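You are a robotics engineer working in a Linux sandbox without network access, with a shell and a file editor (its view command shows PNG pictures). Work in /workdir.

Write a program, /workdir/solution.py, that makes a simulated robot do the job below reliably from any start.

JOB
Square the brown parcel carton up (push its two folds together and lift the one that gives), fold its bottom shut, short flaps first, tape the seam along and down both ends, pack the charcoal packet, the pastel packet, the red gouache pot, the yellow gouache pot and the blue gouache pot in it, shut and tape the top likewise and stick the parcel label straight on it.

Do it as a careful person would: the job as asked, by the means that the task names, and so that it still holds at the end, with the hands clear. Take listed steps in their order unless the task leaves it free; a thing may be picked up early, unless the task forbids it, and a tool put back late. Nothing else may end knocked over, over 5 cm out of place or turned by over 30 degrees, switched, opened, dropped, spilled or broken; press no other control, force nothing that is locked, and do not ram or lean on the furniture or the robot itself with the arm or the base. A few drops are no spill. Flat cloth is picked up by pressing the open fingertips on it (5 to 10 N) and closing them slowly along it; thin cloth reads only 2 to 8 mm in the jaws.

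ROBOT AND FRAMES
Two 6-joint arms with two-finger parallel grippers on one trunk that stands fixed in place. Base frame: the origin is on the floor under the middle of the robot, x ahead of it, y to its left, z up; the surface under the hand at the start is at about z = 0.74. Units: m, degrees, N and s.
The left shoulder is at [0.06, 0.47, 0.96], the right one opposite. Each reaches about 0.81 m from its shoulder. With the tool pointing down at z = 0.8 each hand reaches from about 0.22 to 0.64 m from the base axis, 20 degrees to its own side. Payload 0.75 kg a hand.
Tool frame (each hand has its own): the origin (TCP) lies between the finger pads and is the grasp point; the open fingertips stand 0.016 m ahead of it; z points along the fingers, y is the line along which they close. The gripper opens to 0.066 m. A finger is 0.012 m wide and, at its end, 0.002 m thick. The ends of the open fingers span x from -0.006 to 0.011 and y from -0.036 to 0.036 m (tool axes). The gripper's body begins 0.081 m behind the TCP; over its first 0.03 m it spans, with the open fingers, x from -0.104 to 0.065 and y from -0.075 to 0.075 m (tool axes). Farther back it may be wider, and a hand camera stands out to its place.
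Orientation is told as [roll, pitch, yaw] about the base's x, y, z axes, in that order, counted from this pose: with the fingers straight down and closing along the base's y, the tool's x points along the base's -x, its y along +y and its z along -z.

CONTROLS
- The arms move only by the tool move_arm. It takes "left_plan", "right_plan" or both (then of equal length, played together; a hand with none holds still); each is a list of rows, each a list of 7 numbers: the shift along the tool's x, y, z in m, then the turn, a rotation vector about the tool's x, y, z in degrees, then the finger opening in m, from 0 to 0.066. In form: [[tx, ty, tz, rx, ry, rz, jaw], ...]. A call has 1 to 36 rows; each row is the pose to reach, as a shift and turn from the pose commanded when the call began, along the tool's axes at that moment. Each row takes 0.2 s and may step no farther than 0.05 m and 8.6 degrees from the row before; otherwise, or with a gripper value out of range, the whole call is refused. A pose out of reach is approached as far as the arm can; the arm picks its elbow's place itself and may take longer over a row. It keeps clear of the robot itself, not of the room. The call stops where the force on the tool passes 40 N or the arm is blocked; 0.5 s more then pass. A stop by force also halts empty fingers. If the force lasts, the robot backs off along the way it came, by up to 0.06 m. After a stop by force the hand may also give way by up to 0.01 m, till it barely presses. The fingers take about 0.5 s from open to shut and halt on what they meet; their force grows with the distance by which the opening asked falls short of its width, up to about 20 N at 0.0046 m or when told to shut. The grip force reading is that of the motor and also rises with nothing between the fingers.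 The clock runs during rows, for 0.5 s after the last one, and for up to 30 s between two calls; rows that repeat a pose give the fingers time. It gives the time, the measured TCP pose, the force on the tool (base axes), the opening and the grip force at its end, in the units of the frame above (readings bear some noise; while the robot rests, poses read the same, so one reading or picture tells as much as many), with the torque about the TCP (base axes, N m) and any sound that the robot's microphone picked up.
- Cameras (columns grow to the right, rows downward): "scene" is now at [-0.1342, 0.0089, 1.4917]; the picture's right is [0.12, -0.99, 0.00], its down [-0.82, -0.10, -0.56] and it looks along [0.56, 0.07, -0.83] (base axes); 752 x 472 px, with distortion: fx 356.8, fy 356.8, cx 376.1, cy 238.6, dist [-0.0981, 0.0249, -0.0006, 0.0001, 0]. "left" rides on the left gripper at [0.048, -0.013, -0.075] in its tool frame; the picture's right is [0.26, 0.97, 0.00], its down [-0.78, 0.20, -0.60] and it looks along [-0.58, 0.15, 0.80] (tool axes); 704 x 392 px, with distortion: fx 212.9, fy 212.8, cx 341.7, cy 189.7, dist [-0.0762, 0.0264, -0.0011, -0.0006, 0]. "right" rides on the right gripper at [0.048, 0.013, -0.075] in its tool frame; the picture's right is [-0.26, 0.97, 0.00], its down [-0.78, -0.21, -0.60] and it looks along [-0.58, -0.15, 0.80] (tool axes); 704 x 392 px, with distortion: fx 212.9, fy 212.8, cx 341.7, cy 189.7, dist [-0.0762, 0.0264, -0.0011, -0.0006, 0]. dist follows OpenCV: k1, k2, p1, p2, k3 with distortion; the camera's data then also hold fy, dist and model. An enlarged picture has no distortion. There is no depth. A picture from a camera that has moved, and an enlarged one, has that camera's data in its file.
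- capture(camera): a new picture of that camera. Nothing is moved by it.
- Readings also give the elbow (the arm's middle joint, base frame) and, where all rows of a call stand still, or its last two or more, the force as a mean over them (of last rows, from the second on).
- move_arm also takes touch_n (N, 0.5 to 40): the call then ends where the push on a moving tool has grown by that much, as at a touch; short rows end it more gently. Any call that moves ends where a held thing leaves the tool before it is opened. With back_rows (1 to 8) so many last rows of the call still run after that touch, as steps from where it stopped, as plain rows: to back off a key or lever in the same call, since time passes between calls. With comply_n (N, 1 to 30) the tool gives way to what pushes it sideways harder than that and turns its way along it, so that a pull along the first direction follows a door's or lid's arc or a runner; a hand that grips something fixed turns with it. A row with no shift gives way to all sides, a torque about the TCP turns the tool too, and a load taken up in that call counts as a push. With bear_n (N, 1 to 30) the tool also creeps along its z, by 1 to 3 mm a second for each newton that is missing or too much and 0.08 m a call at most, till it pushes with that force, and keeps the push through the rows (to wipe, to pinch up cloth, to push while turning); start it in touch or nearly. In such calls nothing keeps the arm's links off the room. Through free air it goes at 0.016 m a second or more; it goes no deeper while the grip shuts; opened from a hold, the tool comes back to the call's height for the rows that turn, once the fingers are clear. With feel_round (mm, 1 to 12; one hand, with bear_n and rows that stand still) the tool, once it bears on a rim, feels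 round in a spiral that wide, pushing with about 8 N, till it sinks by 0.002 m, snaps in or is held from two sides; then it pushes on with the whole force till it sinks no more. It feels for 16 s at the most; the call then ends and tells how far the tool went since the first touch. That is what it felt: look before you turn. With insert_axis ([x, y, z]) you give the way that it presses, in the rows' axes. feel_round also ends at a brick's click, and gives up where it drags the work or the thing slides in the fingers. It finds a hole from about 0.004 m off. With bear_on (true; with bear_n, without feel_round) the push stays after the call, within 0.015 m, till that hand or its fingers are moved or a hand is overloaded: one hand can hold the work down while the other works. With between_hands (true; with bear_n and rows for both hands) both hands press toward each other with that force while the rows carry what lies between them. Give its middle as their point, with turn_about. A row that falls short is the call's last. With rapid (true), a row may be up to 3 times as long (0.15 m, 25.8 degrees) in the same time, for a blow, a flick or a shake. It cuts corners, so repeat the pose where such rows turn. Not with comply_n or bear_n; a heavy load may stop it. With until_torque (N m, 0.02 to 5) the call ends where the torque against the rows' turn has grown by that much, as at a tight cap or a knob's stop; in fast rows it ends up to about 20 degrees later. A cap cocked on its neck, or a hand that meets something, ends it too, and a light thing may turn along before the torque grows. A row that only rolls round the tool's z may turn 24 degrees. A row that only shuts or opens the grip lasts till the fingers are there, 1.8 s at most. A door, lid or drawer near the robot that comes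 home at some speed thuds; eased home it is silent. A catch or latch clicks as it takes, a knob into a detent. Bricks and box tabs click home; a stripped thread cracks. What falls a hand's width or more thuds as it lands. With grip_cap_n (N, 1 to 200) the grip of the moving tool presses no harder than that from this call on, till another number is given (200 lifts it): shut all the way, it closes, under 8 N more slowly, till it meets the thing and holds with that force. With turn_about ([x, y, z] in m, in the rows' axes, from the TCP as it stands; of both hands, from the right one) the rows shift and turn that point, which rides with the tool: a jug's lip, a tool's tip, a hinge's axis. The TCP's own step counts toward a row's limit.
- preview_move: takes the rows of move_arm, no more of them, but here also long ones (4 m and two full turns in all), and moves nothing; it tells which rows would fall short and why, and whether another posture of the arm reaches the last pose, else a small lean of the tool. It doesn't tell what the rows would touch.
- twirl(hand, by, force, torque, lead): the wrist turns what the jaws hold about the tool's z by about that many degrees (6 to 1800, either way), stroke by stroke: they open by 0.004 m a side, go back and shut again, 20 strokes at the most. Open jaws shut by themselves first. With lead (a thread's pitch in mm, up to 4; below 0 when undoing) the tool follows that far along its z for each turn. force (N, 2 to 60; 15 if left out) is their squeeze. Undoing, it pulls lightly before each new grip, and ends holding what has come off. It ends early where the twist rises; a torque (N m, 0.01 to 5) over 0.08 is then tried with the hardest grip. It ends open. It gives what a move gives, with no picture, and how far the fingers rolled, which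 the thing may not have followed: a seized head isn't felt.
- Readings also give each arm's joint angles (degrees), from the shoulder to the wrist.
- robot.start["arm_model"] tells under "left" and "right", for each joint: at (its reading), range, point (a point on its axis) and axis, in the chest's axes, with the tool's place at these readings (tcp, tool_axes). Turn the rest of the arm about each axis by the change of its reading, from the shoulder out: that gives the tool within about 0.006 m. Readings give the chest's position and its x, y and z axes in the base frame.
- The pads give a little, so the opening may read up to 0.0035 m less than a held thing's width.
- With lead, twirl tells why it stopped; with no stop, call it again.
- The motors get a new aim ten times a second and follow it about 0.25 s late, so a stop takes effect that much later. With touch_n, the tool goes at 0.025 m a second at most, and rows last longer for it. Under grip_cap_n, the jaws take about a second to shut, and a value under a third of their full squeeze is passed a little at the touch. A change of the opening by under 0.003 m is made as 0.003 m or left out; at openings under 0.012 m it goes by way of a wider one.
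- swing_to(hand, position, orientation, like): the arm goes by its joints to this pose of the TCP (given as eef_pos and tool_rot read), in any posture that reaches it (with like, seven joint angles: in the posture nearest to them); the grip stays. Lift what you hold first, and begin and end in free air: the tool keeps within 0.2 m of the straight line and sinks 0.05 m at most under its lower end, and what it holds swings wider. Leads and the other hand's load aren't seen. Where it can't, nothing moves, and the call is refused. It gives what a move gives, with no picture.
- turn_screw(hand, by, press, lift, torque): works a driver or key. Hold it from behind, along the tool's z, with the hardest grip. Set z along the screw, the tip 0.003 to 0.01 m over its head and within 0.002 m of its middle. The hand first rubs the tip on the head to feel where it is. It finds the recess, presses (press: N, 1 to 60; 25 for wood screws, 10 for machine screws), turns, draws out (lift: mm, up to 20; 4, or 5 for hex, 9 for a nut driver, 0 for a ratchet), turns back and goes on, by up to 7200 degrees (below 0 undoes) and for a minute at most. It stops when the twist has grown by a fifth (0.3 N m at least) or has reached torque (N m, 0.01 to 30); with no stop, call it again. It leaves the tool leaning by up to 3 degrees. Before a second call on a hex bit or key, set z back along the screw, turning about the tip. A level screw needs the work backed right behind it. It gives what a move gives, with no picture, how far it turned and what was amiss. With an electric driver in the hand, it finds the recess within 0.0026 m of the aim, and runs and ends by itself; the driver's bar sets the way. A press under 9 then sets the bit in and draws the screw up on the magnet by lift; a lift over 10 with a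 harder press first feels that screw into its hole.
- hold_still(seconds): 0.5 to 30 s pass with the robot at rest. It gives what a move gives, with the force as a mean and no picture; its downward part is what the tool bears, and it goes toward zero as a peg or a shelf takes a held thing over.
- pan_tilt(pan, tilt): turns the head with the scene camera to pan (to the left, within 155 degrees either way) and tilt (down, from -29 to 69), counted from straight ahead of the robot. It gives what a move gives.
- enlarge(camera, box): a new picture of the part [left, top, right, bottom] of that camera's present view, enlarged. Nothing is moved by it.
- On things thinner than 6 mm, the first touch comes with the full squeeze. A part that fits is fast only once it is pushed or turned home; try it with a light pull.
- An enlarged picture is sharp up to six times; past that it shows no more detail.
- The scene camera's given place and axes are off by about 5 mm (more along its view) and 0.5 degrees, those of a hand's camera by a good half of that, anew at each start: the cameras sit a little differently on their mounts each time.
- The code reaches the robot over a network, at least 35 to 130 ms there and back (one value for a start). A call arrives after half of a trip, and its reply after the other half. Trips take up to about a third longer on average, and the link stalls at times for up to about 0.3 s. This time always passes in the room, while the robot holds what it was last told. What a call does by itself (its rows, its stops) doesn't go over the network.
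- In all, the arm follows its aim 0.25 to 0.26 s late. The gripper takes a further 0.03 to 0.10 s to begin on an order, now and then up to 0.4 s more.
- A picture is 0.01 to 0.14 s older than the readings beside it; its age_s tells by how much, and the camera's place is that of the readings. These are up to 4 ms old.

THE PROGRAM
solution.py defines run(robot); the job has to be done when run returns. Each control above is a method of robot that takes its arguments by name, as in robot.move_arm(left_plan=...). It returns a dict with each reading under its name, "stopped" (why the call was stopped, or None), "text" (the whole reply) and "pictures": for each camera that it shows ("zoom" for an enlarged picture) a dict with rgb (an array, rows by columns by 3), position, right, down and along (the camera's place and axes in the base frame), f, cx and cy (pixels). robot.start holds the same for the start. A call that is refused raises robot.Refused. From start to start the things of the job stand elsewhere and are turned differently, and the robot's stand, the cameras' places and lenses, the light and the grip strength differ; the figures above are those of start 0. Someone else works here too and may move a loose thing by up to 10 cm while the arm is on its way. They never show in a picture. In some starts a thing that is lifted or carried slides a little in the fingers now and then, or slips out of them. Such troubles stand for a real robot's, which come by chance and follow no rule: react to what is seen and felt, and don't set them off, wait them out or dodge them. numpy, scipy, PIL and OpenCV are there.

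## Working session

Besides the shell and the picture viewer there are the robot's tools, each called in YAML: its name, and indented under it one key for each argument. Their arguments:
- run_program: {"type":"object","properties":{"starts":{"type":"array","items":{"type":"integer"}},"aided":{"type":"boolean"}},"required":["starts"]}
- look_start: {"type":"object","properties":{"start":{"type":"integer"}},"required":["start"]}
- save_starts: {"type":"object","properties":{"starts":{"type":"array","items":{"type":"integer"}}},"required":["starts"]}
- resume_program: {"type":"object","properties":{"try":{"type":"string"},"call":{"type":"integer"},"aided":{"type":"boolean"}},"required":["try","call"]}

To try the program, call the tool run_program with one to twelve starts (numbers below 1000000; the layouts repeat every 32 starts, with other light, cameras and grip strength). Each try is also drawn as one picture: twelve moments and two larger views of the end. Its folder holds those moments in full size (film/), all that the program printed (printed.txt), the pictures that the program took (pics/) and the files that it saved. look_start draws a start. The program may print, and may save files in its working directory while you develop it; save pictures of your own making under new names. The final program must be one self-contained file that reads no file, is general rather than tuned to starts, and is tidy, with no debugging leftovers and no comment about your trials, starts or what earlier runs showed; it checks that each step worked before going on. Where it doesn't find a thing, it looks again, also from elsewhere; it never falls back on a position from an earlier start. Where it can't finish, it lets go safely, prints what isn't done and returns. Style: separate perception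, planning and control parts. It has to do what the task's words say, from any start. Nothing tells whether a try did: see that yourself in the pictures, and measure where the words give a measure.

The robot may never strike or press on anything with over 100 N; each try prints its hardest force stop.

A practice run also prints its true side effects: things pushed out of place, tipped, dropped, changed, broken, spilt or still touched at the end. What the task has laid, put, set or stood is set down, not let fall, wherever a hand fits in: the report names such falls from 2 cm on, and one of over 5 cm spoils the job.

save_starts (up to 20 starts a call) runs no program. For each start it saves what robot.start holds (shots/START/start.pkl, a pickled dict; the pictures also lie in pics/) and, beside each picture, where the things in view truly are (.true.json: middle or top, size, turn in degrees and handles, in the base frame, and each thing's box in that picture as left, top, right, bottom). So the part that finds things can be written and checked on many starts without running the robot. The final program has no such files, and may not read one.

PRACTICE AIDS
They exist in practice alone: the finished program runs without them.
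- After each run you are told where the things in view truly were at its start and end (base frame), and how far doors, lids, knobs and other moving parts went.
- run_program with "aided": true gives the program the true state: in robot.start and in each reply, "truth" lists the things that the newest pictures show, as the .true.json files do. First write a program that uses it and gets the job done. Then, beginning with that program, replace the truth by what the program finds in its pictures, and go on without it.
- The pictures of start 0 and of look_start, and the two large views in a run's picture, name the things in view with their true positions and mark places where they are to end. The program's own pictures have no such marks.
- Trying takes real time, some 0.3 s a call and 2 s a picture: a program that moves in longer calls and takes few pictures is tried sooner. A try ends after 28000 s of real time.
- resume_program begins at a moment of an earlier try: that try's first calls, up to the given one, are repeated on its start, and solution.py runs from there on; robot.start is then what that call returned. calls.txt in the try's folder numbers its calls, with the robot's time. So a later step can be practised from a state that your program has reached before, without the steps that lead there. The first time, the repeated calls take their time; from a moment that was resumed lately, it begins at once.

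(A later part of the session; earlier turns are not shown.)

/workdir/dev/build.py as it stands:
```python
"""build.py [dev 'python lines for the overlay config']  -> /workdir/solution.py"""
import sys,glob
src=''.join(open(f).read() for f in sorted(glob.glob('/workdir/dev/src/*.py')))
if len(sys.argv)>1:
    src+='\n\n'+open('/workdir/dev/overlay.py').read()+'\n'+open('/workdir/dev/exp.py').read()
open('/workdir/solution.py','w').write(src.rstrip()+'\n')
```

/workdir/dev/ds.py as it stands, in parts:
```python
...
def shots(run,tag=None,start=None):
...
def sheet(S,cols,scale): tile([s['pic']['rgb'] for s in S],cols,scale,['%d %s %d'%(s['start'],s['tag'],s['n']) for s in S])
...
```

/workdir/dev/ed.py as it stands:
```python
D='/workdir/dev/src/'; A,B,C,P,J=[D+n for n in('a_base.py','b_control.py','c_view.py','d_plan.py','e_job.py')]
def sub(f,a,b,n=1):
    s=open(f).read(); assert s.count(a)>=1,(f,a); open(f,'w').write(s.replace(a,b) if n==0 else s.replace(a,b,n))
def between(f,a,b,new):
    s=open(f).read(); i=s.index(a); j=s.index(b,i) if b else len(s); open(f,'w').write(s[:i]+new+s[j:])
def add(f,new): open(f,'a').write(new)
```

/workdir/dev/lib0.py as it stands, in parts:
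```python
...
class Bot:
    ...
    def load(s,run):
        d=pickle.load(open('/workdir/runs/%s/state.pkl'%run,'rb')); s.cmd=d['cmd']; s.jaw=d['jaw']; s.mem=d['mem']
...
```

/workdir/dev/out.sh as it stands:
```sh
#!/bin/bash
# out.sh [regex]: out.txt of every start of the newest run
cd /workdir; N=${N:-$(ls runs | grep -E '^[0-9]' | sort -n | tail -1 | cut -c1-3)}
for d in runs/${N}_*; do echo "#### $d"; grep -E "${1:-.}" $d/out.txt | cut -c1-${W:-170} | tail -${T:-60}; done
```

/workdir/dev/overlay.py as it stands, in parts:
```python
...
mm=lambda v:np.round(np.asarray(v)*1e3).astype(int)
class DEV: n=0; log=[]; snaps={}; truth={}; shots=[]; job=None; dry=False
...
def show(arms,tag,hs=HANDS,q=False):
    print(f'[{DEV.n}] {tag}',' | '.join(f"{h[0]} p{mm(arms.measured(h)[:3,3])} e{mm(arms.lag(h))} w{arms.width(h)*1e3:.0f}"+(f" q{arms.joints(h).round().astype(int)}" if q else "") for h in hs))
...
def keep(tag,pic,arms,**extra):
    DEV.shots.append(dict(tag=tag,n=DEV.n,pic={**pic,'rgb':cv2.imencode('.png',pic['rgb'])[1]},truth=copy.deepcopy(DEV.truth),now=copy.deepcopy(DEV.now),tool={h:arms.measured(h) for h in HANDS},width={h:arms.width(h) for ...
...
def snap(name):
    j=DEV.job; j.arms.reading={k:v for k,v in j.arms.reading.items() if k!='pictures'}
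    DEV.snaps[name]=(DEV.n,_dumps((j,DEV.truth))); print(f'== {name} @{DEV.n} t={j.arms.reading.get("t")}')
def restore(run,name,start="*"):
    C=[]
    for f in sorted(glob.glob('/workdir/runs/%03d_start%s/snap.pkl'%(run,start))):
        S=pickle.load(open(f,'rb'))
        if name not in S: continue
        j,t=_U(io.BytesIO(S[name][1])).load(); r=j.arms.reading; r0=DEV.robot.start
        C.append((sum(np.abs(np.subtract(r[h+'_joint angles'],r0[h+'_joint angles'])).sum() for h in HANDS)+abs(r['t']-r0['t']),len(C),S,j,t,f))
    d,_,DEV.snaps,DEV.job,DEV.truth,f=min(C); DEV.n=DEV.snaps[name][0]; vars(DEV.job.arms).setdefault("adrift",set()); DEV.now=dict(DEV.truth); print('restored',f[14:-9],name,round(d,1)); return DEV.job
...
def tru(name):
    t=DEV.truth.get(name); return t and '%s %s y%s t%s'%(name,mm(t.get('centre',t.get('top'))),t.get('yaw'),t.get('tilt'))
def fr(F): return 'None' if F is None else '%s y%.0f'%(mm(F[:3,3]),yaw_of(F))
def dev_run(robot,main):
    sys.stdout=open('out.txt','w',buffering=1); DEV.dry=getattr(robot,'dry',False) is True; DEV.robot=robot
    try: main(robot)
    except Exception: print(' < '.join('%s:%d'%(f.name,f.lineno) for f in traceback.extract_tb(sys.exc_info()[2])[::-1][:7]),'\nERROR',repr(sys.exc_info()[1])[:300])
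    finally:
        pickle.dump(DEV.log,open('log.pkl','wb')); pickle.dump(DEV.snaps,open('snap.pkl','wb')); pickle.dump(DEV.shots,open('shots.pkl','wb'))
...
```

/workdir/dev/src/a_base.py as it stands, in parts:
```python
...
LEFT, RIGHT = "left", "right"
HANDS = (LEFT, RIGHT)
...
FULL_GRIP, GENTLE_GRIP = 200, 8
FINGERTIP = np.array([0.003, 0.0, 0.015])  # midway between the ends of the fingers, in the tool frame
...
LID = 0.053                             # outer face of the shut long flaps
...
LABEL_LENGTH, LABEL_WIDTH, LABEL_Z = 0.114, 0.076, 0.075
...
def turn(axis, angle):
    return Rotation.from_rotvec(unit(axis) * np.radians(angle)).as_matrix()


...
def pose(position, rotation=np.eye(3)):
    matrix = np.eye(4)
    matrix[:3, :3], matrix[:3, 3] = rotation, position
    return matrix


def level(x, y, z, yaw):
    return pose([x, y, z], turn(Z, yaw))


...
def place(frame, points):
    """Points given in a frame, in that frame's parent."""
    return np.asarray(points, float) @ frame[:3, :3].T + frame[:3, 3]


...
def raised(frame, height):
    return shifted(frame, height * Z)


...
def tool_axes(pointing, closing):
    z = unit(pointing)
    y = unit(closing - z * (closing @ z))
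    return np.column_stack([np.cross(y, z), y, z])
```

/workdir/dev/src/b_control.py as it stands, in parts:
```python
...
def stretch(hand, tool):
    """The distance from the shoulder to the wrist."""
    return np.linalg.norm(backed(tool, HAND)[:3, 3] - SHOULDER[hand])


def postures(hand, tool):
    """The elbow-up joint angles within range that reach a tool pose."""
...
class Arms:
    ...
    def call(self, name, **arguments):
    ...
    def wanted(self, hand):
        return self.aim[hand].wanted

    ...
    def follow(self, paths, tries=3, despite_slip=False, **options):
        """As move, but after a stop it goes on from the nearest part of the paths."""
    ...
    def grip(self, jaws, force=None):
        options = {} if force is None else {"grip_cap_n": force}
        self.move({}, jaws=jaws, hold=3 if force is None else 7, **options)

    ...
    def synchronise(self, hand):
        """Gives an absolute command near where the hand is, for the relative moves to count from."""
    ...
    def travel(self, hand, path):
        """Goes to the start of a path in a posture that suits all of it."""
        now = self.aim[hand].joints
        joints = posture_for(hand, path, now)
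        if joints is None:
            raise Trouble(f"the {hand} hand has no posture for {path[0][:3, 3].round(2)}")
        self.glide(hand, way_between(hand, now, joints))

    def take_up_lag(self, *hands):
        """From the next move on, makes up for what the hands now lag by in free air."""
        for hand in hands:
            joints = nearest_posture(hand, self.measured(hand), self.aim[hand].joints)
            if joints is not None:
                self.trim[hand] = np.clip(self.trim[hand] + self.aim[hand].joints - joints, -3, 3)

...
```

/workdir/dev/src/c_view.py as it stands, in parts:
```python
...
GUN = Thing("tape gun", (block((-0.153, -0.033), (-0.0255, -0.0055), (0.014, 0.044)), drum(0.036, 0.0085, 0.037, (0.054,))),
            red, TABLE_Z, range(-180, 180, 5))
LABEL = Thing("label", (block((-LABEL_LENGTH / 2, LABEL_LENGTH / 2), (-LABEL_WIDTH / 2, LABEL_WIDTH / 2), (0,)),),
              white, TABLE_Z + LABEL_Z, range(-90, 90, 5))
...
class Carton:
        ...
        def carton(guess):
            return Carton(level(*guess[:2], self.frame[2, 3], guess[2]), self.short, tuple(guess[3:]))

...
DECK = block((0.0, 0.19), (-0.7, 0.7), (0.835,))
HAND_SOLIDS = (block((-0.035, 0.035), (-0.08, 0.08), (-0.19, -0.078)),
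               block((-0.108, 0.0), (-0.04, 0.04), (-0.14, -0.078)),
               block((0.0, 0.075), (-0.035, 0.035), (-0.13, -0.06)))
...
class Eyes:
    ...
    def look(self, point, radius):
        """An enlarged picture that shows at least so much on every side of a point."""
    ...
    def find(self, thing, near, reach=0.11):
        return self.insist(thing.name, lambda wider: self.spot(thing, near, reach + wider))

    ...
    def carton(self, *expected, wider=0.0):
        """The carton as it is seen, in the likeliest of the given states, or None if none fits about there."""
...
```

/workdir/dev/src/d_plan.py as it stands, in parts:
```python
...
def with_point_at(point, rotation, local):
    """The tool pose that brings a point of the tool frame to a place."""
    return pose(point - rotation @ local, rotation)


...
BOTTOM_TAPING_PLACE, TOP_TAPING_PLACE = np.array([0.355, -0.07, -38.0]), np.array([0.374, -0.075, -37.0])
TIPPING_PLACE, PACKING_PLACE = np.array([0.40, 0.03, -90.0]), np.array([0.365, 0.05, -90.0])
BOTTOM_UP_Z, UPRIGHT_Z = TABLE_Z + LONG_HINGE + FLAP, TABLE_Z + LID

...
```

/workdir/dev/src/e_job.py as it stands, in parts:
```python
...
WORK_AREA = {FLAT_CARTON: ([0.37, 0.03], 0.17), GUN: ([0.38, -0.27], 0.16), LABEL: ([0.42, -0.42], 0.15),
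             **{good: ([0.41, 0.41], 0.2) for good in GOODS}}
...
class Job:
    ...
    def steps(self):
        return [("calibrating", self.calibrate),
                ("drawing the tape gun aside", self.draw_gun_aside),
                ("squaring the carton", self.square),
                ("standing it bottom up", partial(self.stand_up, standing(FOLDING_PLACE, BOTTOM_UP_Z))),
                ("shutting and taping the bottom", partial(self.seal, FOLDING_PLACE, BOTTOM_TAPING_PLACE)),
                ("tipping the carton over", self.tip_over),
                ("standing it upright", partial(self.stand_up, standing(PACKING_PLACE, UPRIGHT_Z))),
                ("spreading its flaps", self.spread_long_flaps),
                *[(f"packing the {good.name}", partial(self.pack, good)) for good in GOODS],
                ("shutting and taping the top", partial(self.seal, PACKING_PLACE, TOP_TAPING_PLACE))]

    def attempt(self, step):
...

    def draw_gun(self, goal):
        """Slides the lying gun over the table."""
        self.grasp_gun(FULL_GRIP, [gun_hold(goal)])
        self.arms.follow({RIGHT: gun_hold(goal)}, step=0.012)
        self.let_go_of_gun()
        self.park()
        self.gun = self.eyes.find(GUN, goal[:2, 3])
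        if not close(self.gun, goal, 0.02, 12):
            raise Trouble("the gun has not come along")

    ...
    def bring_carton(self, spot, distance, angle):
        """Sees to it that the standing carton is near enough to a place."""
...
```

```bash
cd /workdir && python3 - <<'E'
import json,glob
for s in range(0,16):
  for f in glob.glob('shots/%d/**/*scene*.true.json'%s,recursive=True)[:1]:
    d=json.load(open(f))
    L=d if isinstance(d,list) else d.get('things',d)
    print(s,[(t['name'][:12],t.get('centre',t.get('top')),t.get('yaw')) for t in L if any(k in t['name'] for k in('label','gun'))])
print([t['name'] for t in L])
E
ls runs/042_start0/pics | head -30; sed -n 1,60p dev/src/b_control.py
```

```text
0 [('parcel label', [0.384, -0.462, 0.815], -90.0)]
1 [('parcel label', [0.46, -0.404, 0.815], -91.0), ('red tape gun', [0.376, -0.222, 0.769], 3.0)]
2 [('parcel label', [0.467, -0.474, 0.815], -85.0), ('red tape gun', [0.405, -0.262, 0.769], -9.0)]
3 [('parcel label', [0.424, -0.48, 0.815], -74.0), ('label feeder', [0.449, -0.473, 0.777], -74.0), ('red tape gun', [0.353, -0.305, 0.769], 6.0)]
4 [('parcel label', [0.382, -0.424, 0.815], -89.0), ('label feeder', [0.408, -0.424, 0.777], -89.0), ('red tape gun', [0.331, -0.23, 0.769], 5.0)]
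5 [('parcel label', [0.418, -0.401, 0.815], -92.0)]
6 [('parcel label', [0.413, -0.478, 0.815], -77.0)]
7 [('parcel label', [0.448, -0.425, 0.815], -88.0)]
8 [('parcel label', [0.423, -0.427, 0.815], -94.0)]
9 [('parcel label', [0.481, -0.475, 0.815], -80.0)]
10 [('parcel label', [0.424, -0.427, 0.815], -71.0)]
11 [('parcel label', [0.379, -0.482, 0.815], -71.0)]
12 [('parcel label', [0.467, -0.471, 0.815], -90.0)]
13 [('parcel label', [0.48, -0.47, 0.815], -72.0)]
14 [('parcel label', [0.381, -0.469, 0.815], -97.0)]
15 [('parcel label', [0.418, -0.487, 0.815], -74.0)]
['brown parcel carton', 'charcoal packet', 'brown parcel carton inside', 'pastel packet', 'red gouache pot', 'yellow gouache pot', 'blue gouache pot', 'parcel label', 'brown parcel carton back wall', 'brown parcel carton back bottom flap', 'brown parcel carton front bottom flap', 'brown parcel carton left wall', 'brown parcel carton left bottom flap', 'brown parcel carton back top flap', 'brown parcel carton front top flap', 'brown parcel carton left top flap']
000_left.json
000_left.png
000_right.json
000_right.png
000_scene.json
000_scene.png
004_scene.json
004_scene.png
005_zoom.json
005_zoom.png
006_zoom.json
006_zoom.png
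007_zoom.json
007_zoom.png
010_zoom.json
010_zoom.png
011_left.json
011_left.png
016_zoom.json
016_zoom.png
021_zoom.json
021_zoom.png
026_zoom.json
026_zoom.png
027_left.json
027_left.png
032_zoom.json
032_zoom.png
038_zoom.json
038_zoom.png
# ======================================================================================
# Control: arm model
# ======================================================================================

SHOULDER = {LEFT: np.array([0.06, 0.47, 0.96]), RIGHT: np.array([0.06, -0.47, 0.96])}
MIRROR = {LEFT: -1, RIGHT: 1}
UPPER_ARM, FOREARM, HAND = np.array([0.06, 0.0, 0.3]), 0.3, 0.2
EASY_STRETCH = 0.574
JOINT_LOW = np.array([-174, -103, 3, -174, -104, -174])
JOINT_HIGH = np.array([174, 69, 177, 174, 125, 174])
FLANGE = np.column_stack([-Z, Y, X])
PARK_JOINTS = np.array([0.0, -22.0, 112.0, 0.0, 90.0, 0.0])


def chain(hand, joints):
    """The tool pose, and a point on and the direction of each joint's axis."""
    side, shoulder = MIRROR[hand], SHOULDER[hand]
    waist = turn(Z, side * joints[0])
    upper = waist @ turn(Y, joints[1])
    elbow = shoulder + upper @ UPPER_ARM
    fore = upper @ turn(Y, joints[2] - 90)
    wrist = elbow + FOREARM * fore[:, 0]
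    twisted = fore @ turn(X, side * joints[3])
    bent = twisted @ turn(Y, joints[4])
    flange = bent @ turn(X, side * joints[5])
    points = np.array([shoulder, shoulder, elbow, elbow, wrist, wrist])
    axes = np.array([side * Z, waist[:, 1], waist[:, 1], side * fore[:, 0], twisted[:, 1], side * bent[:, 0]])
    return pose(wrist + HAND * flange[:, 0], flange @ FLANGE), points, axes


def tool_at(hand, joints):
    return chain(hand, joints)[0]


def corrected(hand, tool, joints, offset):
    """The true pose of a tool whose joint readings are off by the given angles."""
    return tool_at(hand, joints + offset) @ invert(tool_at(hand, joints)) @ tool


def stretch(hand, tool):
    """The distance from the shoulder to the wrist."""
    return np.linalg.norm(backed(tool, HAND)[:3, 3] - SHOULDER[hand])


def postures(hand, tool):
    """The elbow-up joint angles within range that reach a tool pose."""
    side = MIRROR[hand]
    wrist = tool[:3, 3] - HAND * tool[:3, 2] - SHOULDER[hand]
    out, span, upper = np.hypot(*wrist[:2]), np.linalg.norm(wrist), np.linalg.norm(UPPER_ARM)
    cosine = (upper ** 2 + span ** 2 - FOREARM ** 2) / (2 * upper * span)
    if abs(cosine) > 1:
        return []
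    waist = np.degrees(np.arctan2(wrist[1], wrist[0]))
    rise = np.arctan2(wrist[2], out) + np.arccos(cosine)
    shoulder = np.degrees(np.arctan2(UPPER_ARM[2], UPPER_ARM[0]) - rise)
    droop = -np.degrees(np.arctan2(wrist[2] - upper * np.sin(rise), out - upper * np.cos(rise)))
    local = (turn(Z, waist) @ turn(Y, droop)).T @ tool[:3, :3] @ FLANGE.T
    roll = np.degrees(np.arctan2(local[1, 0], -local[2, 0]))
    bend = np.degrees(np.arccos(np.clip(local[0, 0], -1, 1)))
    rest = (turn(X, roll) @ turn(Y, bend)).T @ local
```

```bash
cd /workdir/dev && python3 - <<'E'
from ds import *
S=shots(60); print([(s['tag'],s['n']) for s in S][:14])
S=[s for s in S if s['tag'] in('side','front','label','spot')][:4]
sheet(S,2,0.8)
E
```

```text
[('carton', 481), ('top', 482), ('farwall', 486), ('farwall', 490), ('spot', 493), ('main', 494), ('side', 497), ('front', 502)]
```

View /workdir/dev/a.png

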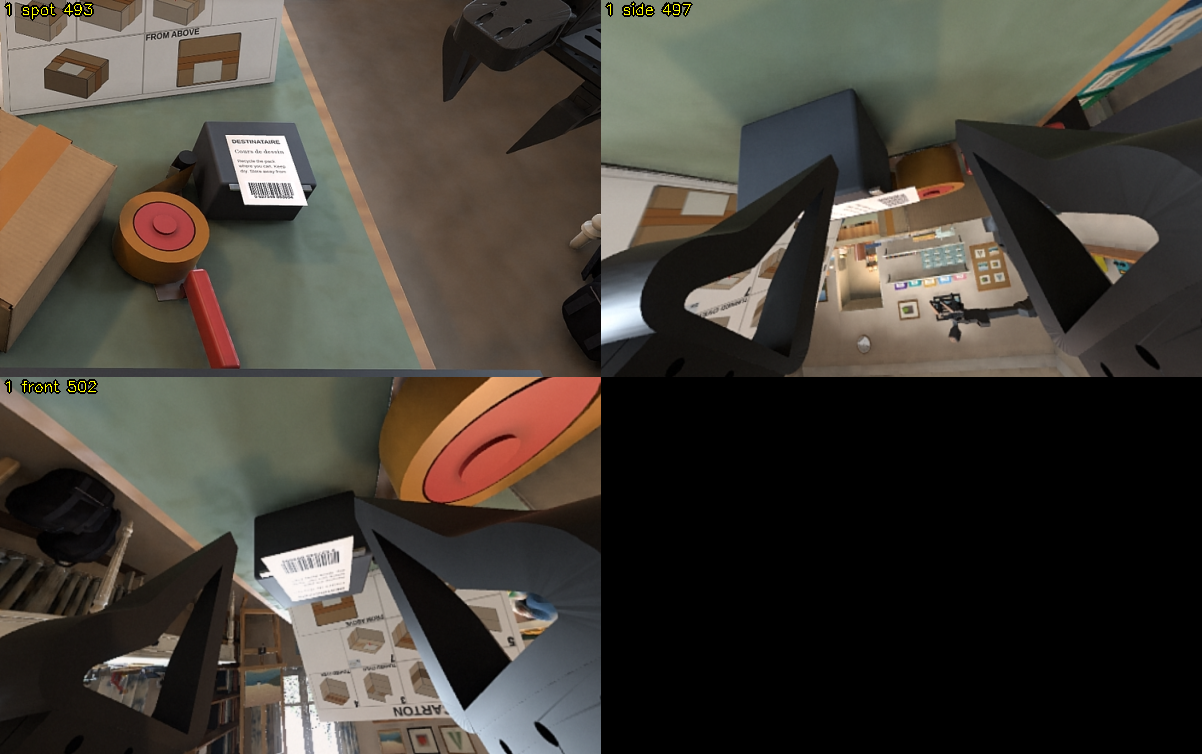

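```bash
cd /workdir && sed -n '60,/^class Arms/p' dev/src/b_control.py | head -150
```

```text
    rest = (turn(X, roll) @ turn(Y, bend)).T @ local
    twist = np.degrees(np.arctan2(rest[2, 1], rest[1, 1]))
    arm = [side * waist, shoulder, droop - shoulder + 90]
    found = [np.array(arm + [side * wrap(roll + flip), sign * bend, side * wrap(twist + flip)])
             for flip, sign in ((0, 1), (180, -1))]
    return [joints for joints in found if (joints >= JOINT_LOW).all() and (joints <= JOINT_HIGH).all()]


def nearest_posture(hand, tool, like):
    return min(postures(hand, tool), key=lambda joints: np.abs(joints - like).sum(), default=None)


def subdivide(paths, step, angle):
    """Waypoint lists of equal length, cut into equally many small steps."""
    fine = {hand: [] for hand in paths}
    for index in range(1, len(next(iter(paths.values())))):
        gaps = np.array([apart(path[index - 1], path[index]) for path in paths.values()])
        count = max(1, int(np.ceil((gaps / [step, angle]).max() - 1e-6)))
        for hand, path in paths.items():
            fine[hand] += [blend(path[index - 1], path[index], (i + 1) / count) for i in range(count)]
    return fine


def worst_jump(hand, joints, path):
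    """The largest joint step while following a path from a posture."""
    worst = 0.0
    for tool in subdivide({hand: [path[0]] + list(path)}, 0.02, 5)[hand]:
        following = nearest_posture(hand, tool, joints)
        if following is None:
            return np.inf
        worst, joints = max(worst, np.abs(following - joints).max()), following
    return worst


def posture_for(hand, path, like):
    """Joint angles at the start of a path from which all of it can be followed, or None."""
    rated = [(max(worst_jump(hand, joints, path), 15) + 0.01 * np.abs(joints - like).sum(), joints)
             for joints in postures(hand, path[0])]
    return min((item for item in rated if item[0] < 50), key=lambda item: item[0], default=(0, None))[1]


def joint_steps(first, stations, angle=7):
    """Postures a few degrees apart on straight lines through the stations."""
    steps = []
    for begin, goal in zip([first] + list(stations), stations):
        count = max(1, int(np.ceil(np.abs(goal - begin).max() / angle)))
        steps += list(np.linspace(begin, goal, count + 1)[1:])
    return steps


def parked(joints):
    """The parked arm with about the same wrist angles."""
    return np.r_[PARK_JOINTS[:3], joints[3], np.copysign(np.clip(abs(joints[4]), 20, 90), joints[4]), joints[5]]


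def stays_high(hand, first, second):
    """Whether the fingertips stay about as high on the way as at its lower end, or above all things."""
    tips = np.array([tool_at(hand, joints)[:3, 3] for joints in np.linspace(first, second, 13)])
    floor = np.where(np.abs(tips[:, 1]) > 0.3, 0.93, 1.05)
    return bool((tips[:, 2] > np.minimum(floor, min(tips[0, 2], tips[-1, 2]) - 0.01)).all())


def way_between(hand, first, second):
    """Stations from one posture to another. The wrist bends through straight only in the parked arm."""
    if first[4] * second[4] > 0:
        direct = stays_high(hand, first, second) and np.abs(second - first)[3:].max() < 100
        return [second] if direct else [parked(first), parked(second), second]
    before = np.r_[PARK_JOINTS[:3], (first[3] + second[3]) / 2, np.copysign(20, first[4]), (first[5] + second[5]) / 2]
    return [parked(first), before, before * [1, 1, 1, 1, -1, 1], parked(second), second]


def sag_and_friction(hand, joints, load):
    """By how much each soft joint sinks under gravity, and trails behind when it turns."""
    tool, points, axes = chain(hand, joints)
    shoulder, elbow, wrist = points[::2]

    def lever(point):
        return -np.cross(axes, point - points)[:, 2]

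    torque = (0.8 * lever((shoulder + elbow) / 2) * [1, 1, 0, 0, 0, 0]
              + 0.7 * lever((elbow + wrist) / 2) * [1, 1, 1, 0, 0, 0]
              + lever(0.55 * wrist + 0.45 * tool[:3, 3]) + load[0] * lever(place(tool, load[1])))
    sag = torque * [0, -1.56, -0.57, -4.76, -2.75, 0] + [0, -0.13, -0.15, 0, 0, 0]
    return sag, np.abs(torque) * [0, 0.46, 0.61, 0, 0, 0] + [0.17, 0.64, 0.18, 0.17, 0.25, 0.17]


# ======================================================================================
# Control: moving the arms
# ======================================================================================

NO_LOAD = (0.0, np.zeros(3))
MAX_ROWS, ROW_STEP, ROW_ANGLE = 36, 0.048, 8.3


@dataclass
class Aim:
    """Where a hand is meant to be, and the command that brings its soft joints there."""
    wanted: np.ndarray
    joints: np.ndarray
    command: np.ndarray
    drag: np.ndarray = field(default_factory=lambda: np.zeros(6))


class Arms:
```

```bash
cd /workdir && sed -n '1,/^class Tube/p' dev/src/c_view.py
```

```text
# ======================================================================================
# Perception: pictures and shapes in them
# ======================================================================================

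def ramp(values, low, high):
    """-1 below the low value, 1 above the high one."""
    return np.clip((values - low) / (high - low) * 2 - 1, -1, 1)


def all_of(*scores):
    return np.minimum.reduce(scores)


class View:
    """An undistorted picture. Its hues count from that of the table, which takes out the colour cast."""

    def __init__(self, picture, mount=np.eye(4), table_hue=(0.0, 0.0)):
        axes = np.column_stack([picture["right"], picture["down"], picture["along"]])
        self.told = pose(picture["position"], axes)
        self.camera = self.told @ mount
        self.focal, self.centre = picture["f"], np.array([picture["cx"], picture["cy"]])
        self.rgb = cv2.GaussianBlur(picture["rgb"].astype(np.float32), (0, 0), 0.8)
        logs = np.log(self.rgb + 4)
        self.light = logs.mean(axis=2)
        self.red = logs[..., 0] - logs[..., 1] - np.float32(table_hue[0])
        self.yellow = logs[..., 1] - logs[..., 2] - np.float32(table_hue[1])
        self.seen = np.ones(self.light.shape, bool)

    def hide(self, solids):
        """Sets aside what these dark solids may cover."""
        coloured = (np.maximum.reduce([brown(self), red(self), orange(self)]) > 0.5) | (
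            (table_green(self) > 0.5) & (self.light > table_light(self) - 0.3))
        self.seen &= (self.mask(solids) == 0) | coloured

    def only_seen(self, evidence):
        return (evidence * self.seen).astype(np.float32)

    def project(self, points):
        local = place(invert(self.camera), points)
        return self.centre + self.focal * local[..., :2] / local[..., 2:]

    def on_level(self, pixels, height):
        """Where the rays through pixels meet a level plane."""
        flat = (np.asarray(pixels, float) - self.centre) / self.focal
        rays = np.concatenate([flat, np.ones_like(flat[..., :1])], axis=-1) @ self.camera[:3, :3].T
        return self.camera[:3, 3] + rays * (height - self.camera[2, 3]) / rays[..., 2:]

    def scale(self, point):
        """Pixels per metre at a point."""
        return self.focal / place(invert(self.camera), point)[2]

    def mask(self, solids):
        """The pixels covered by convex solids, each given by its corners."""
        mask = np.zeros(self.light.shape, np.uint8)
        for corners in solids:
            pixels = np.clip(self.project(corners), -4000, 4000)
            cv2.fillConvexPoly(mask, cv2.convexHull(np.round(pixels * 16).astype(np.int32)), 1, cv2.LINE_8, 4)
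        return mask

    def sample(self, image, points):
        pixels = self.project(points)
        return map_coordinates(image, [pixels[..., 1], pixels[..., 0]], order=1, cval=0.0)


def grey(view):
    return all_of(ramp(-view.yellow, 0.04, 0.12), ramp(-np.abs(view.red - 0.08), -0.26, -0.16),
                  ramp(view.yellow, -0.55, -0.42))


def table_green(view):
    return all_of(ramp(-view.red, -0.14, -0.04), ramp(view.red, -0.26, -0.16), ramp(view.yellow, -0.26, -0.16))


def brown(view):
    return all_of(ramp(view.red, 0.11, 0.21), ramp(view.yellow - view.red, -0.48, -0.36),
                  ramp(-view.yellow, -0.46, -0.36), ramp(view.yellow, -0.12, -0.02))


def red(view):
    return all_of(ramp(view.red - view.yellow, 0.36, 0.52), ramp(view.red, 0.3, 0.4))


def orange(view):
    return all_of(ramp(view.red + view.yellow, 0.75, 0.95), ramp(view.yellow, 0.2, 0.3))


def yellow(view):
    return all_of(ramp(view.yellow, 0.2, 0.3), ramp(view.yellow - view.red, -0.06, 0.06))


def blue(view):
    return ramp(-view.yellow, 0.36, 0.5)


def green(view):
    return all_of(ramp(0.5 * np.maximum(view.yellow, 0) - view.red, 0.14, 0.26), ramp(-view.red, -0.06, 0.02))


def table_light(view):
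    bare = (table_green(view) > 0) & view.seen
    return float(np.median(view.light[bare] if bare.sum() > 500 else view.light))


def black(view):
    """Dark or neutral, as a black thing with a white label is."""
    dark = all_of(ramp(table_light(view) - view.light, 0.6, 1.0), ramp(-np.hypot(view.red, view.yellow), -0.42, -0.3))
    return np.maximum(grey(view), dark)


def white(view):
    """Bright paper, with the print on it filled in."""
    light = cv2.morphologyEx(view.light, cv2.MORPH_CLOSE, np.ones((9, 9), np.uint8))
    return all_of(ramp(light - table_light(view), 0.05, 0.45), ramp(-cv2.medianBlur(view.yellow, 5), -0.02, 0.06))


def among_goods(colour):
    """Evidence for a coloured thing. Wood speaks against it, the table and other colours a little, print not at all."""
    def evidence(view):
        others = np.maximum.reduce([other(view) for other in (red, yellow, blue, green, table_green)])
        against = np.maximum(np.minimum(brown(view), -grey(view)), 0.4 * np.minimum(others, -grey(view)))
        own = colour(view)
        return np.where(own > 0, own, -np.maximum(against, 0))

    return evidence


def taken_in(view, evidence, solids):
    return cv2.sumElems(cv2.multiply(evidence, view.mask(solids), dtype=cv2.CV_32F))[0]


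def refine(view, evidence, solids_at, start, steps):
    """The parameters for which a model's outline takes in the most evidence."""
    def cost(change):
        return -taken_in(view, evidence, solids_at(start + change * steps))

    start, steps = np.asarray(start, float), np.asarray(steps, float)
    change = np.zeros(len(start))
    for size in (1.0, 0.4):
        simplex = change + size * np.vstack([np.zeros(len(start)), np.eye(len(start))])
        change = minimize(cost, change, method="Nelder-Mead",
                          options={"initial_simplex": simplex, "xatol": 0.03, "fatol": np.inf}).x
    return start + change * steps


def agreement(view, evidence, solids):
    """The share of a model that is in view, and the shares of that part which speak for and against it."""
    mask = view.mask(solids) > 0
    area = max(cv2.contourArea(cv2.convexHull(view.project(corners).astype(np.float32))) for corners in solids)
    shown = evidence[mask & view.seen]
    count = max(len(shown), 1)
    return count / max(mask.sum(), area, 1), (shown > 0.2).sum() / count, (shown < -0.2).sum() / count


def search(view, evidence, solids, height, centre, reach, yaws, cell=0.004):
    """The x, y and yaw at which the plan of the solids best matches the evidence on a level plane."""
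    half = int(max(np.linalg.norm(corners[:, :2], axis=1).max() for corners in solids) / cell) + 4
    count = int(reach / cell)
    steps = np.arange(-count - half, count + half + 1) * cell
    grid = np.stack(np.broadcast_arrays(centre[0] + steps, centre[1] + steps[:, None], height), axis=-1)
    plan = np.where(np.abs(grid[..., 1]) < TABLE_HALF_WIDTH, view.sample(evidence, grid), -0.5).astype(np.float32)
    found = []
    for yaw in yaws:
        inside = np.zeros((2 * half + 1,) * 2, np.float32)
        for corners in solids:
            cells = np.round((corners @ turn(Z, yaw).T)[:, :2] / cell + half).astype(np.int32)
            cv2.fillConvexPoly(inside, cv2.convexHull(cells), 1)
        ring = cv2.dilate(inside, np.ones((7, 7), np.uint8)) - inside
        scores = cv2.matchTemplate(plan, inside - 0.5 * ring, cv2.TM_CCORR)
        _, best, _, (column, row) = cv2.minMaxLoc(scores)
        found.append((best, centre[0] + (column - count) * cell, centre[1] + (row - count) * cell, yaw))
    return np.array(max(found)[1:])


@dataclass(frozen=True, eq=False)
class Thing:
    """Something that lies on a level surface: its convex solids, with the origin at its foot."""
    name: str
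    solids: tuple
    colour: object
    foot: float
    yaws: range

    @property
    def size(self):
        return np.ptp(np.vstack(self.solids), axis=0)

    def at(self, frame):
        return [place(frame, corners) for corners in self.solids]


def packet(name, length, height, colour):
    return Thing(name, (block((-length / 2, length / 2), (-0.0225, 0.0225), (0, height)),), colour, BOARD_Z,
                 range(-90, 90, 6))


def pot(name, colour):
    return Thing(name, (drum(0, 0, 0.021, (0, 0.036)), drum(0, 0, 0.019, (0.036, 0.052))), among_goods(colour), BOARD_Z,
                 range(1))


def wedge(half_length, half_width):
    """A part of the flat carton, which stands a little off the table toward its right fold."""
    across = (-half_width, half_width)
    return np.vstack([block((-half_length,), across, (0.0, 0.008)), block((half_length,), across, (0.006, 0.014)),
                      block((WIDTH - FLAT_HALF,), across, (0.0, 0.014))])


GOODS = (packet("charcoal packet", 0.14, 0.024, black), packet("pastel packet", 0.085, 0.022, among_goods(green)),
         pot("red gouache pot", red), pot("yellow gouache pot", yellow), pot("blue gouache pot", blue))
FLAT_CARTON = Thing("carton", (wedge(FLAT_HALF + 0.002, WALL / 2), wedge(FLAT_HALF - 0.003, WALL / 2 + FLAP)),
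                    brown, TABLE_Z, range(-180, 0, 4))
GUN = Thing("tape gun", (block((-0.153, -0.033), (-0.0255, -0.0055), (0.014, 0.044)), drum(0.036, 0.0085, 0.037, (0.054,))),
            red, TABLE_Z, range(-180, 180, 5))
LABEL = Thing("label", (block((-LABEL_LENGTH / 2, LABEL_LENGTH / 2), (-LABEL_WIDTH / 2, LABEL_WIDTH / 2), (0,)),),
              white, TABLE_Z + LABEL_Z, range(-90, 90, 5))


GUN_COLOURED = (GUN.solids[0], drum(*GUN_ROLL[:2], ROLL_RADIUS, (0.006, 0.054)),
                np.vstack([drum(*GUN_ROLLER[:2], ROLLER_RADIUS + 0.001, (0.006, 0.054)), block((0.075,), (0.045,), (0.006, 0.054))]))


def gun_grip(hang=GUN_HANG, along=0.0):
    """The hand's pose in the gun's frame, with the gun swung down in the jaws."""
    return pose(GUN_HOLD + [along, 0.0, GUN_Z - 0.004], turn(Y, -hang) @ rolled(DOWN, 180))


def rim_share(view, score, solids):
    """The share of the pixels just outside a model that have a positive score."""
    mask = view.mask(solids)
    rim = (cv2.dilate(mask, np.ones((15, 15), np.uint8)) > cv2.dilate(mask, np.ones((5, 5), np.uint8))) & view.seen
    return (score[rim] > 0.2).sum() / max(rim.sum(), 1)


def locate(view, thing, near, reach):
    """The frame of a thing near a place, or None if the picture does not show it."""
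    evidence = view.only_seen(thing.colour(view))
    top = thing.foot + np.vstack(thing.solids)[:, 2].max()
    found = search(view, evidence, thing.solids, top - 0.3 * thing.size[2], near, reach, thing.yaws)
    for foot in (thing.foot, TABLE_Z):
        found = refine(view, evidence, lambda guess: thing.at(level(*guess[:2], foot, guess[2])),
                       found, [0.006, 0.006, 4.0 * (len(thing.yaws) > 1)])
        frame = level(*found[:2], foot, found[2])
        if foot != BOARD_Z or rim_share(view, table_green(view), thing.at(frame)) < 0.8:
            break
    shown, for_it, against_it = agreement(view, evidence, thing.at(frame))
    stands_out = rim_share(view, evidence, thing.at(frame)) < 0.55
    return frame if stands_out and shown > 0.45 and for_it > 0.42 and against_it < 0.25 else None


def fit_carton(view, evidence, model, start, bends):
    """The model that best fits a carton that may have been moved; its parameters are x, y, yaw and some angles."""
    changes = block(np.linspace(-0.09, 0.09, 7), np.linspace(-0.09, 0.09, 7), (-15, 0, 15))
    found = max(start + np.pad(changes, ((0, 0), (0, len(bends)))),
                key=lambda guess: taken_in(view, evidence, model(guess).solids()))
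    for steps in ([0.02, 0.02, 8, *np.multiply(bends, 0.3)], [0.006, 0.006, 2, *bends]):
        found = refine(view, evidence, lambda guess: model(guess).solids(), found, steps)
    return model(found)


@dataclass(frozen=True)
class Tube:
```

```bash
cd /workdir/dev && grep -n "HAND_SOLIDS\|^DECK\|^def finger\|^def robot_solids" -A4 src/c_view.py | head -50; python3 - <<'E'
from ds import *
def pinch(b,h,up=1):
    R=turn(Y,b)@tool_axes(turn(Z,h)@X,up*Z)
    return with_point_at(np.array([-LABEL_LENGTH/2+.013,0,0]),R,FINGERTIP)
for b,h in ((28,0),(35,35),(35,50),(45,45),(30,60)):
  for up in (1,-1):
    out=[]
    for x,y,yaw in ((.379,-.482,19),(.381,-.469,-7),(.382,-.424,1),(.481,-.475,10),(.46,-.404,-1)):
        T=level(x,y,.815,yaw)@pinch(b,h,up); P=postures(RIGHT,T); H=place(T,np.vstack(HAND_SOLIDS))
        dz=np.maximum(H[:,0]-DECK[:,0].max(),H[:,2]-.833).min()
        out.append('%d %s lo%d dk%d'%(stretch(RIGHT,T)*1e3,P[0].round().astype(int) if P else None,(H[:,2].min()-.74)*1e3,dz*1e3))
    print(b,h,up,' | '.join(out[:4]))
E
```

```text
363:DECK = block((0.0, 0.19), (-0.7, 0.7), (0.835,))
364:HAND_SOLIDS = (block((-0.035, 0.035), (-0.08, 0.08), (-0.19, -0.078)),
365-               block((-0.108, 0.0), (-0.04, 0.04), (-0.14, -0.078)),
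366-               block((0.0, 0.075), (-0.035, 0.035), (-0.13, -0.06)))
367-SURVEY_POSTURES = np.array([[37, 41, 75, 25, 69, -149], [53, 34, 61, 61, 83, -159], [33, 34, 112, 94, 92, -144],
368-                            [58, 40, 67, 47, 68, -79], [31, 33, 90, 65, 61, -9], [52, 36, 83, 86, 26, 45],
--
374:def finger(side, width, length=0.02, margin=0.0):
375-    """Corners of the end of a finger, in the tool frame."""
376-    def section(back):
377-        half, thickness = 0.0052 + 0.24 * back + margin, min(0.0015 + 0.5 * back, 0.028) + margin
378-        return block((-half, half), side * (width / 2 + np.array([0.0003 - margin, thickness])), (margin - back,))
--
383:def robot_solids(hand, joints, width):
384-    tool, points, _ = chain(hand, joints)
385:    solids = [place(tool, corners) for corners in HAND_SOLIDS]
386-    solids += [place(tool, finger(side, width, 0.095, 0.003)) for side in (-1, 1)]
387-    ends = [points[0], points[2], points[4], backed(tool, 0.15)[:3, 3]]
388-    cube = block(*[(-0.035, 0.035)] * 3)
389-    return solids + [np.vstack([first + cube, second + cube]) for first, second in zip(ends, ends[1:])]
28 0 1 141 [-43  23 164 121  66 -97] lo48 dk7 | 102 [  17   27  172 -159   80  -82] lo48 dk7 | 106 [  24   26  171 -160   78  -83] lo48 dk7 | 202 [-14  22 152 154  57 -87] lo48 dk26
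28 0 -1 136 [-41  23 165 123  66  82] lo48 dk7 | 104 [  20   27  171 -156   78   98] lo48 dk7 | 108 [  27   26  171 -157   77   97] lo48 dk7 | 199 [-13  22 153 156  57  92] lo48 dk25
35 35 1 269 [-46  26 139  67  67 -52] lo40 dk23 | 163 [-40  22 160 108  63 -71] lo40 dk0 | 166 [-31  22 159 108  62 -70] lo40 dk0 | 308 [-32  29 130  86  61 -44] lo40 dk68
35 35 -1 263 [-46  25 140  67  67 128] lo42 dk25 | 157 [-39  22 161 109  63 109] lo42 dk2 | 161 [-30  22 160 109  63 110] lo42 dk2 | 302 [-32  28 131  86  61 136] lo42 dk64
35 50 1 322 [-44  34 127  56  78 -45] lo27 dk27 | 217 [-45  29 149  86  68 -60] lo27 dk-3 | 220 [-36  29 149  87  68 -60] lo27 dk6 | 362 [-33  37 118  73  74 -36] lo27 dk100
35 50 -1 317 [-44  33 128  56  78 135] lo29 dk22 | 211 [-45  28 151  86  68 119] lo29 dk-7 | 214 [-36  28 150  87  68 120] lo29 dk8 | 356 [-33  36 119  73  74 144] lo29 dk84
45 45 1 309 [-42  28 130  55  72 -33] lo37 dk43 | 207 [-41  21 151  87  60 -46] lo37 dk8 | 210 [-32  21 151  87  60 -45] lo37 dk10 | 353 [-31  31 120  70  67 -24] lo37 dk96
45 45 -1 304 [-42  27 131  55  71 146] lo48 dk44 | 201 [-41  20 152  87  60 134] lo48 dk11 | 205 [-32  20 152  88  60 135] lo48 dk11 | 348 [-31  30 121  70  67 156] lo48 dk92
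30 60 1 356 [-43  41 119  52  88 -47] lo12 dk49 | 253 [-46  36 142  77  76 -61] lo12 dk-22 | 256 [-37  36 141  78  76 -61] lo12 dk-1 | 396 [-34  44 110  68  84 -38] lo12 dk125
30 60 -1 350 [-43  40 121  52  87 133] lo15 dk19 | 247 [-46  35 143  77  76 118] lo15 dk-19 | 250 [-37  35 143  78  76 119] lo15 dk-6 | 390 [-34  43 111  68  84 142] lo15 dk93
```

```bash
cd /workdir && python3 - <<'E'
import sys; sys.path.insert(0,'/workdir/dev')
from ed import *
sub(J,'''                ("shutting and taping the top", partial(self.seal, PACKING_PLACE, TOP_TAPING_PLACE))]''','''                ("shutting and taping the top", partial(self.seal, PACKING_PLACE, TOP_TAPING_PLACE)),
                ("putting the tape gun back", self.return_gun)]''')
sub(J,'''    def draw_gun(self, goal):''','''    def return_gun(self):
        self.bring_carton(LABELLING_PLACE, 0.02, 8)
        self.gun = self.eyes.find(GUN, self.gun[:2, 3])
        self.draw_gun(self.gun_home)

    def draw_gun(self, goal):''')
sub(P,'''BOTTOM_UP_Z, UPRIGHT_Z =''','''LABELLING_PLACE = np.array([0.38, 0.04, -90.0])
BOTTOM_UP_Z, UPRIGHT_Z =''')
E
cat > dev/exp.py <<'E'
def lab():
    t=DEV.now.get('parcel label'); return t and '%s y%s t%s z%s %s'%(mm(t['centre']),t['yaw'],t['tilt'],mm(t['foot_top_z']),{k:v for k,v in t.items() if k not in('name','centre','yaw','tilt','foot_top_z','box','size')})
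def pic(J,tag,r=.1):
    J.eyes.look(place(J.arms.wanted(RIGHT),[0,0,.03]),r); DEV.shots[-1]['tag']='L'+tag; show(J.arms,tag,[RIGHT],True); print('    ',lab())
def main(robot):
    J=restore(59,'s14'); a=J.arms
    for h in HANDS: a.synchronise(h)
    J.attempt(J.return_gun); print(tru('red tape gun'),fr(J.gun_home)); snap('home')
    F=J.eyes.find(LABEL,*WORK_AREA[LABEL]); print(fr(F),lab())
    G=with_point_at(np.array([-LABEL_LENGTH/2+.013,0,0]),turn(Y,45)@tool_axes(turn(Z,45)@X,Z),FINGERTIP)
    way=[F@pose(p)@G for p in([-.02,0,.08],[-.03,0,.02],[-.028,0,0],[0,0,0])]
    peel=[F@pose(p)@G for p in([.005,0,.025],[.02,0,.055],[.035,0,.085],[.04,0,.15])]
    a.grip({RIGHT:.03}); a.travel(RIGHT,way+peel); a.follow({RIGHT:way[:3]},step=.015,hold=1); a.take_up_lag(RIGHT); a.follow({RIGHT:way[2:]},step=.008,hold=1)
    pic(J,'at'); a.grip({RIGHT:0.},FULL_GRIP); pic(J,'shut'); snap('shut')
    for i,p in enumerate(peel): a.follow({RIGHT:p},step=.008); pic(J,'peel%d'%i)
    snap('peeled')
    keep('Lhand',a.call('capture',camera='right')['pictures']['right'],a)
    C=J.carton.frame; L=C@level(0,-.042,LID,180)
    a.follow({RIGHT:[raised(L@G,.12)]}); pic(J,'over'); snap('over')
def run(robot): dev_run(robot,main)
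E
python3 dev/build.py dev
```

```text
(no output)
```

resume_program:
  try: "059_start1"
  call: 478
  aided: true

```text
start 1: the program ran to its end; ended at 1161 s after 47 calls; force stops 0; side effects: wj label is still touched; picture: runs/062_start1/film.png
truly, at the start (base frame, m): brown parcel carton middle [0.402, 0.136, 0.742], turned -91.0 degrees; charcoal packet middle [0.321, 0.366, 0.76], turned 102.0 degrees; brown parcel carton inside top [0.358, 0.137, 0.828], turned -91.0 degrees; pastel packet middle [0.404, 0.384, 0.759], turned 102.0 degrees; red gouache pot middle [0.556, 0.462, 0.774], turned 102.0 degrees; yellow gouache pot middle [0.575, 0.374, 0.774], turned 102.0 degrees; blue gouache pot middle [0.492, 0.403, 0.774], turned 102.0 degrees; parcel label middle [0.46, -0.404, 0.815], turned -91.0 degrees; brown parcel carton back wall middle [0.4, -0.034, 0.752], turned to 178.0 degrees (shut 90.0, open 0.0); brown parcel carton back bottom flap middle [0.306, -0.032, 0.752], turned to 0.0 degrees (shut 90.0, open 0.0); brown parcel carton back top flap middle [0.493, -0.035, 0.752], turned to 0.0 degrees (shut 90.0, open 0.0); brown parcel carton front bottom flap middle [0.308, 0.138, 0.742], turned to 0.0 degrees (shut 90.0, open 0.0); brown parcel carton left bottom flap middle [0.313, 0.173, 0.749], turned to 0.0 degrees (shut 90.0, open 0.0); brown parcel carton left wall middle [0.403, 0.171, 0.749], turned to 2.0 degrees (shut 90.0, open 0.0); red tape gun middle [0.376, -0.222, 0.769], turned 3.0 degrees; brown parcel carton front top flap middle [0.496, 0.135, 0.742], turned to 0.0 degrees (shut 90.0, open 0.0)
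truly, at the end (base frame, m): brown parcel carton middle [0.472, 0.038, 0.792], turned -89.0 degrees; parcel label middle [0.351, 0.021, 0.931], turned -1.0 degrees; brown parcel carton right top flap middle [0.387, -0.041, 0.839], turned to 90.0 degrees (shut 90.0, open 0.0); brown parcel carton back top flap middle [0.341, 0.039, 0.843], turned to 89.7 degrees (shut 90.0, open 0.0); brown parcel carton front top flap middle [0.429, 0.037, 0.843], turned to 90.2 degrees (shut 90.0, open 0.0); brown parcel carton left top flap middle [0.383, 0.116, 0.839], turned to 90.0 degrees (shut 90.0, open 0.0); brown parcel carton right wall middle [0.387, -0.084, 0.792], turned to 90.9 degrees (shut 90.0, open 0.0); brown parcel carton back wall middle [0.298, 0.038, 0.792], turned to 89.1 degrees (shut 90.0, open 0.0); brown parcel carton left wall middle [0.383, 0.16, 0.792], turned to 90.9 degrees (shut 90.0, open 0.0); red tape gun middle [0.376, -0.223, 0.769], turned 4.0 degrees; parcel goods board middle [0.444, 0.392, 0.744], turned 102.0 degrees
truly, parts that move: brown parcel carton back wall turns from 90 (shut) to 0 (open) degrees: 178 at the start, 89.1 to 178 on the way, 89.1 at the end; brown parcel carton back bottom flap turns from 90 (shut) to 0 (open) degrees: 0 at the start, 0 to 0 on the way, 0 at the end; brown parcel carton back top flap turns from 90 (shut) to 0 (open) degrees: 0 at the start, 0 to 89.7 on the way, 89.7 at the end; brown parcel carton front bottom flap turns from 90 (shut) to 0 (open) degrees: 0 at the start, 0 to 0 on the way, 0 at the end; brown parcel carton left bottom flap turns from 90 (shut) to 0 (open) degrees: 0 at the start, 0 to 0 on the way, 0 at the end; brown parcel carton left wall turns from 90 (shut) to 0 (open)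 degrees: 2 at the start, 2 to 90.9 on the way, 90.9 at the end; brown parcel carton front top flap turns from 90 (shut) to 0 (open) degrees: 0 at the start, 0 to 90.3 on the way, 90.2 at the end; brown parcel carton right top flap turns from 90 (shut) to 0 (open) degrees: 90 at the start, 90 to 90 on the way, 90 at the end
```

```bash
cd /workdir && dev/out.sh; cd dev; python3 - <<'E'
from ds import *
sheet(shots(62,'L'),3,0.6)
E
```

```text
#### runs/062_start1
restored 059_start1 s14 0.0
   seen Carton [391 -72] -33 [90. 90.] 1.0 0.79 | true None
   seen Carton [392 -72] -34 [90. 90.] 0.93 0.8 | true [390 -72 792] y-34
487 carry 0 gap -9 give 9 hold z -6 rest 19 wallz 792 F 19 6
488 carry 4 gap -8 give 8 hold z -4 rest 16 wallz 792 F -4 0
   seen Carton [386  39] -90 [90. 90.] 1.0 0.81 | true None
red tape gun [ 376 -223  769] y4.0 t0 [ 377 -221  740] y5
== home @505 t=1129.2
[ 460 -405  815] y-1 [ 460 -404  815] y-91.0 t0 z[814 816] {}
[512] at r p[ 410 -418  821] e[ 0 -1  0] w30 q[-19  24 139  97  56 -35]
     [ 460 -404  815] y-91.0 t0 z[814 816] {}
[514] shut r p[ 410 -416  824] e[0 1 3] w8 q[-19  24 139  96  57 -36]
     [ 461 -405  820] y-92.0 t0 z[815 824] {}
== shut @514 t=1149.6
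[516] peel0 r p[ 416 -417  845] e[ 1  0 -1] w0 q[-19  19 138  93  55 -29]
     [ 464 -406  832] y-92.0 t10 z[815 850] {}
[518] peel1 r p[ 430 -418  877] e[ 0 -1  1] w0 q[-18  14 136  89  55 -19]
     [ 473 -407  848] y-92.0 t34 z[815 881] {}
[520] peel2 r p[ 446 -419  906] e[ 1 -2  0] w0 q[-17  10 132  84  55 -10]
     [ 476 -408  864] y-92.0 t55 z[818 910] {}
[522] peel3 r p[ 451 -417  973] e[1 0 2] w0 q[-17   1 127  75  58   7]
     [ 481 -406  931] y-92.0 t55 z[885 976] {}
== peeled @522 t=1156.9
[525] over r p[359 -12 975] e[1 0 3] w0 q[ 39  50  46  58 100  22]
     [351  21 931] y-1.0 t53 z[886 977] {}
== over @525 t=1161.1
```

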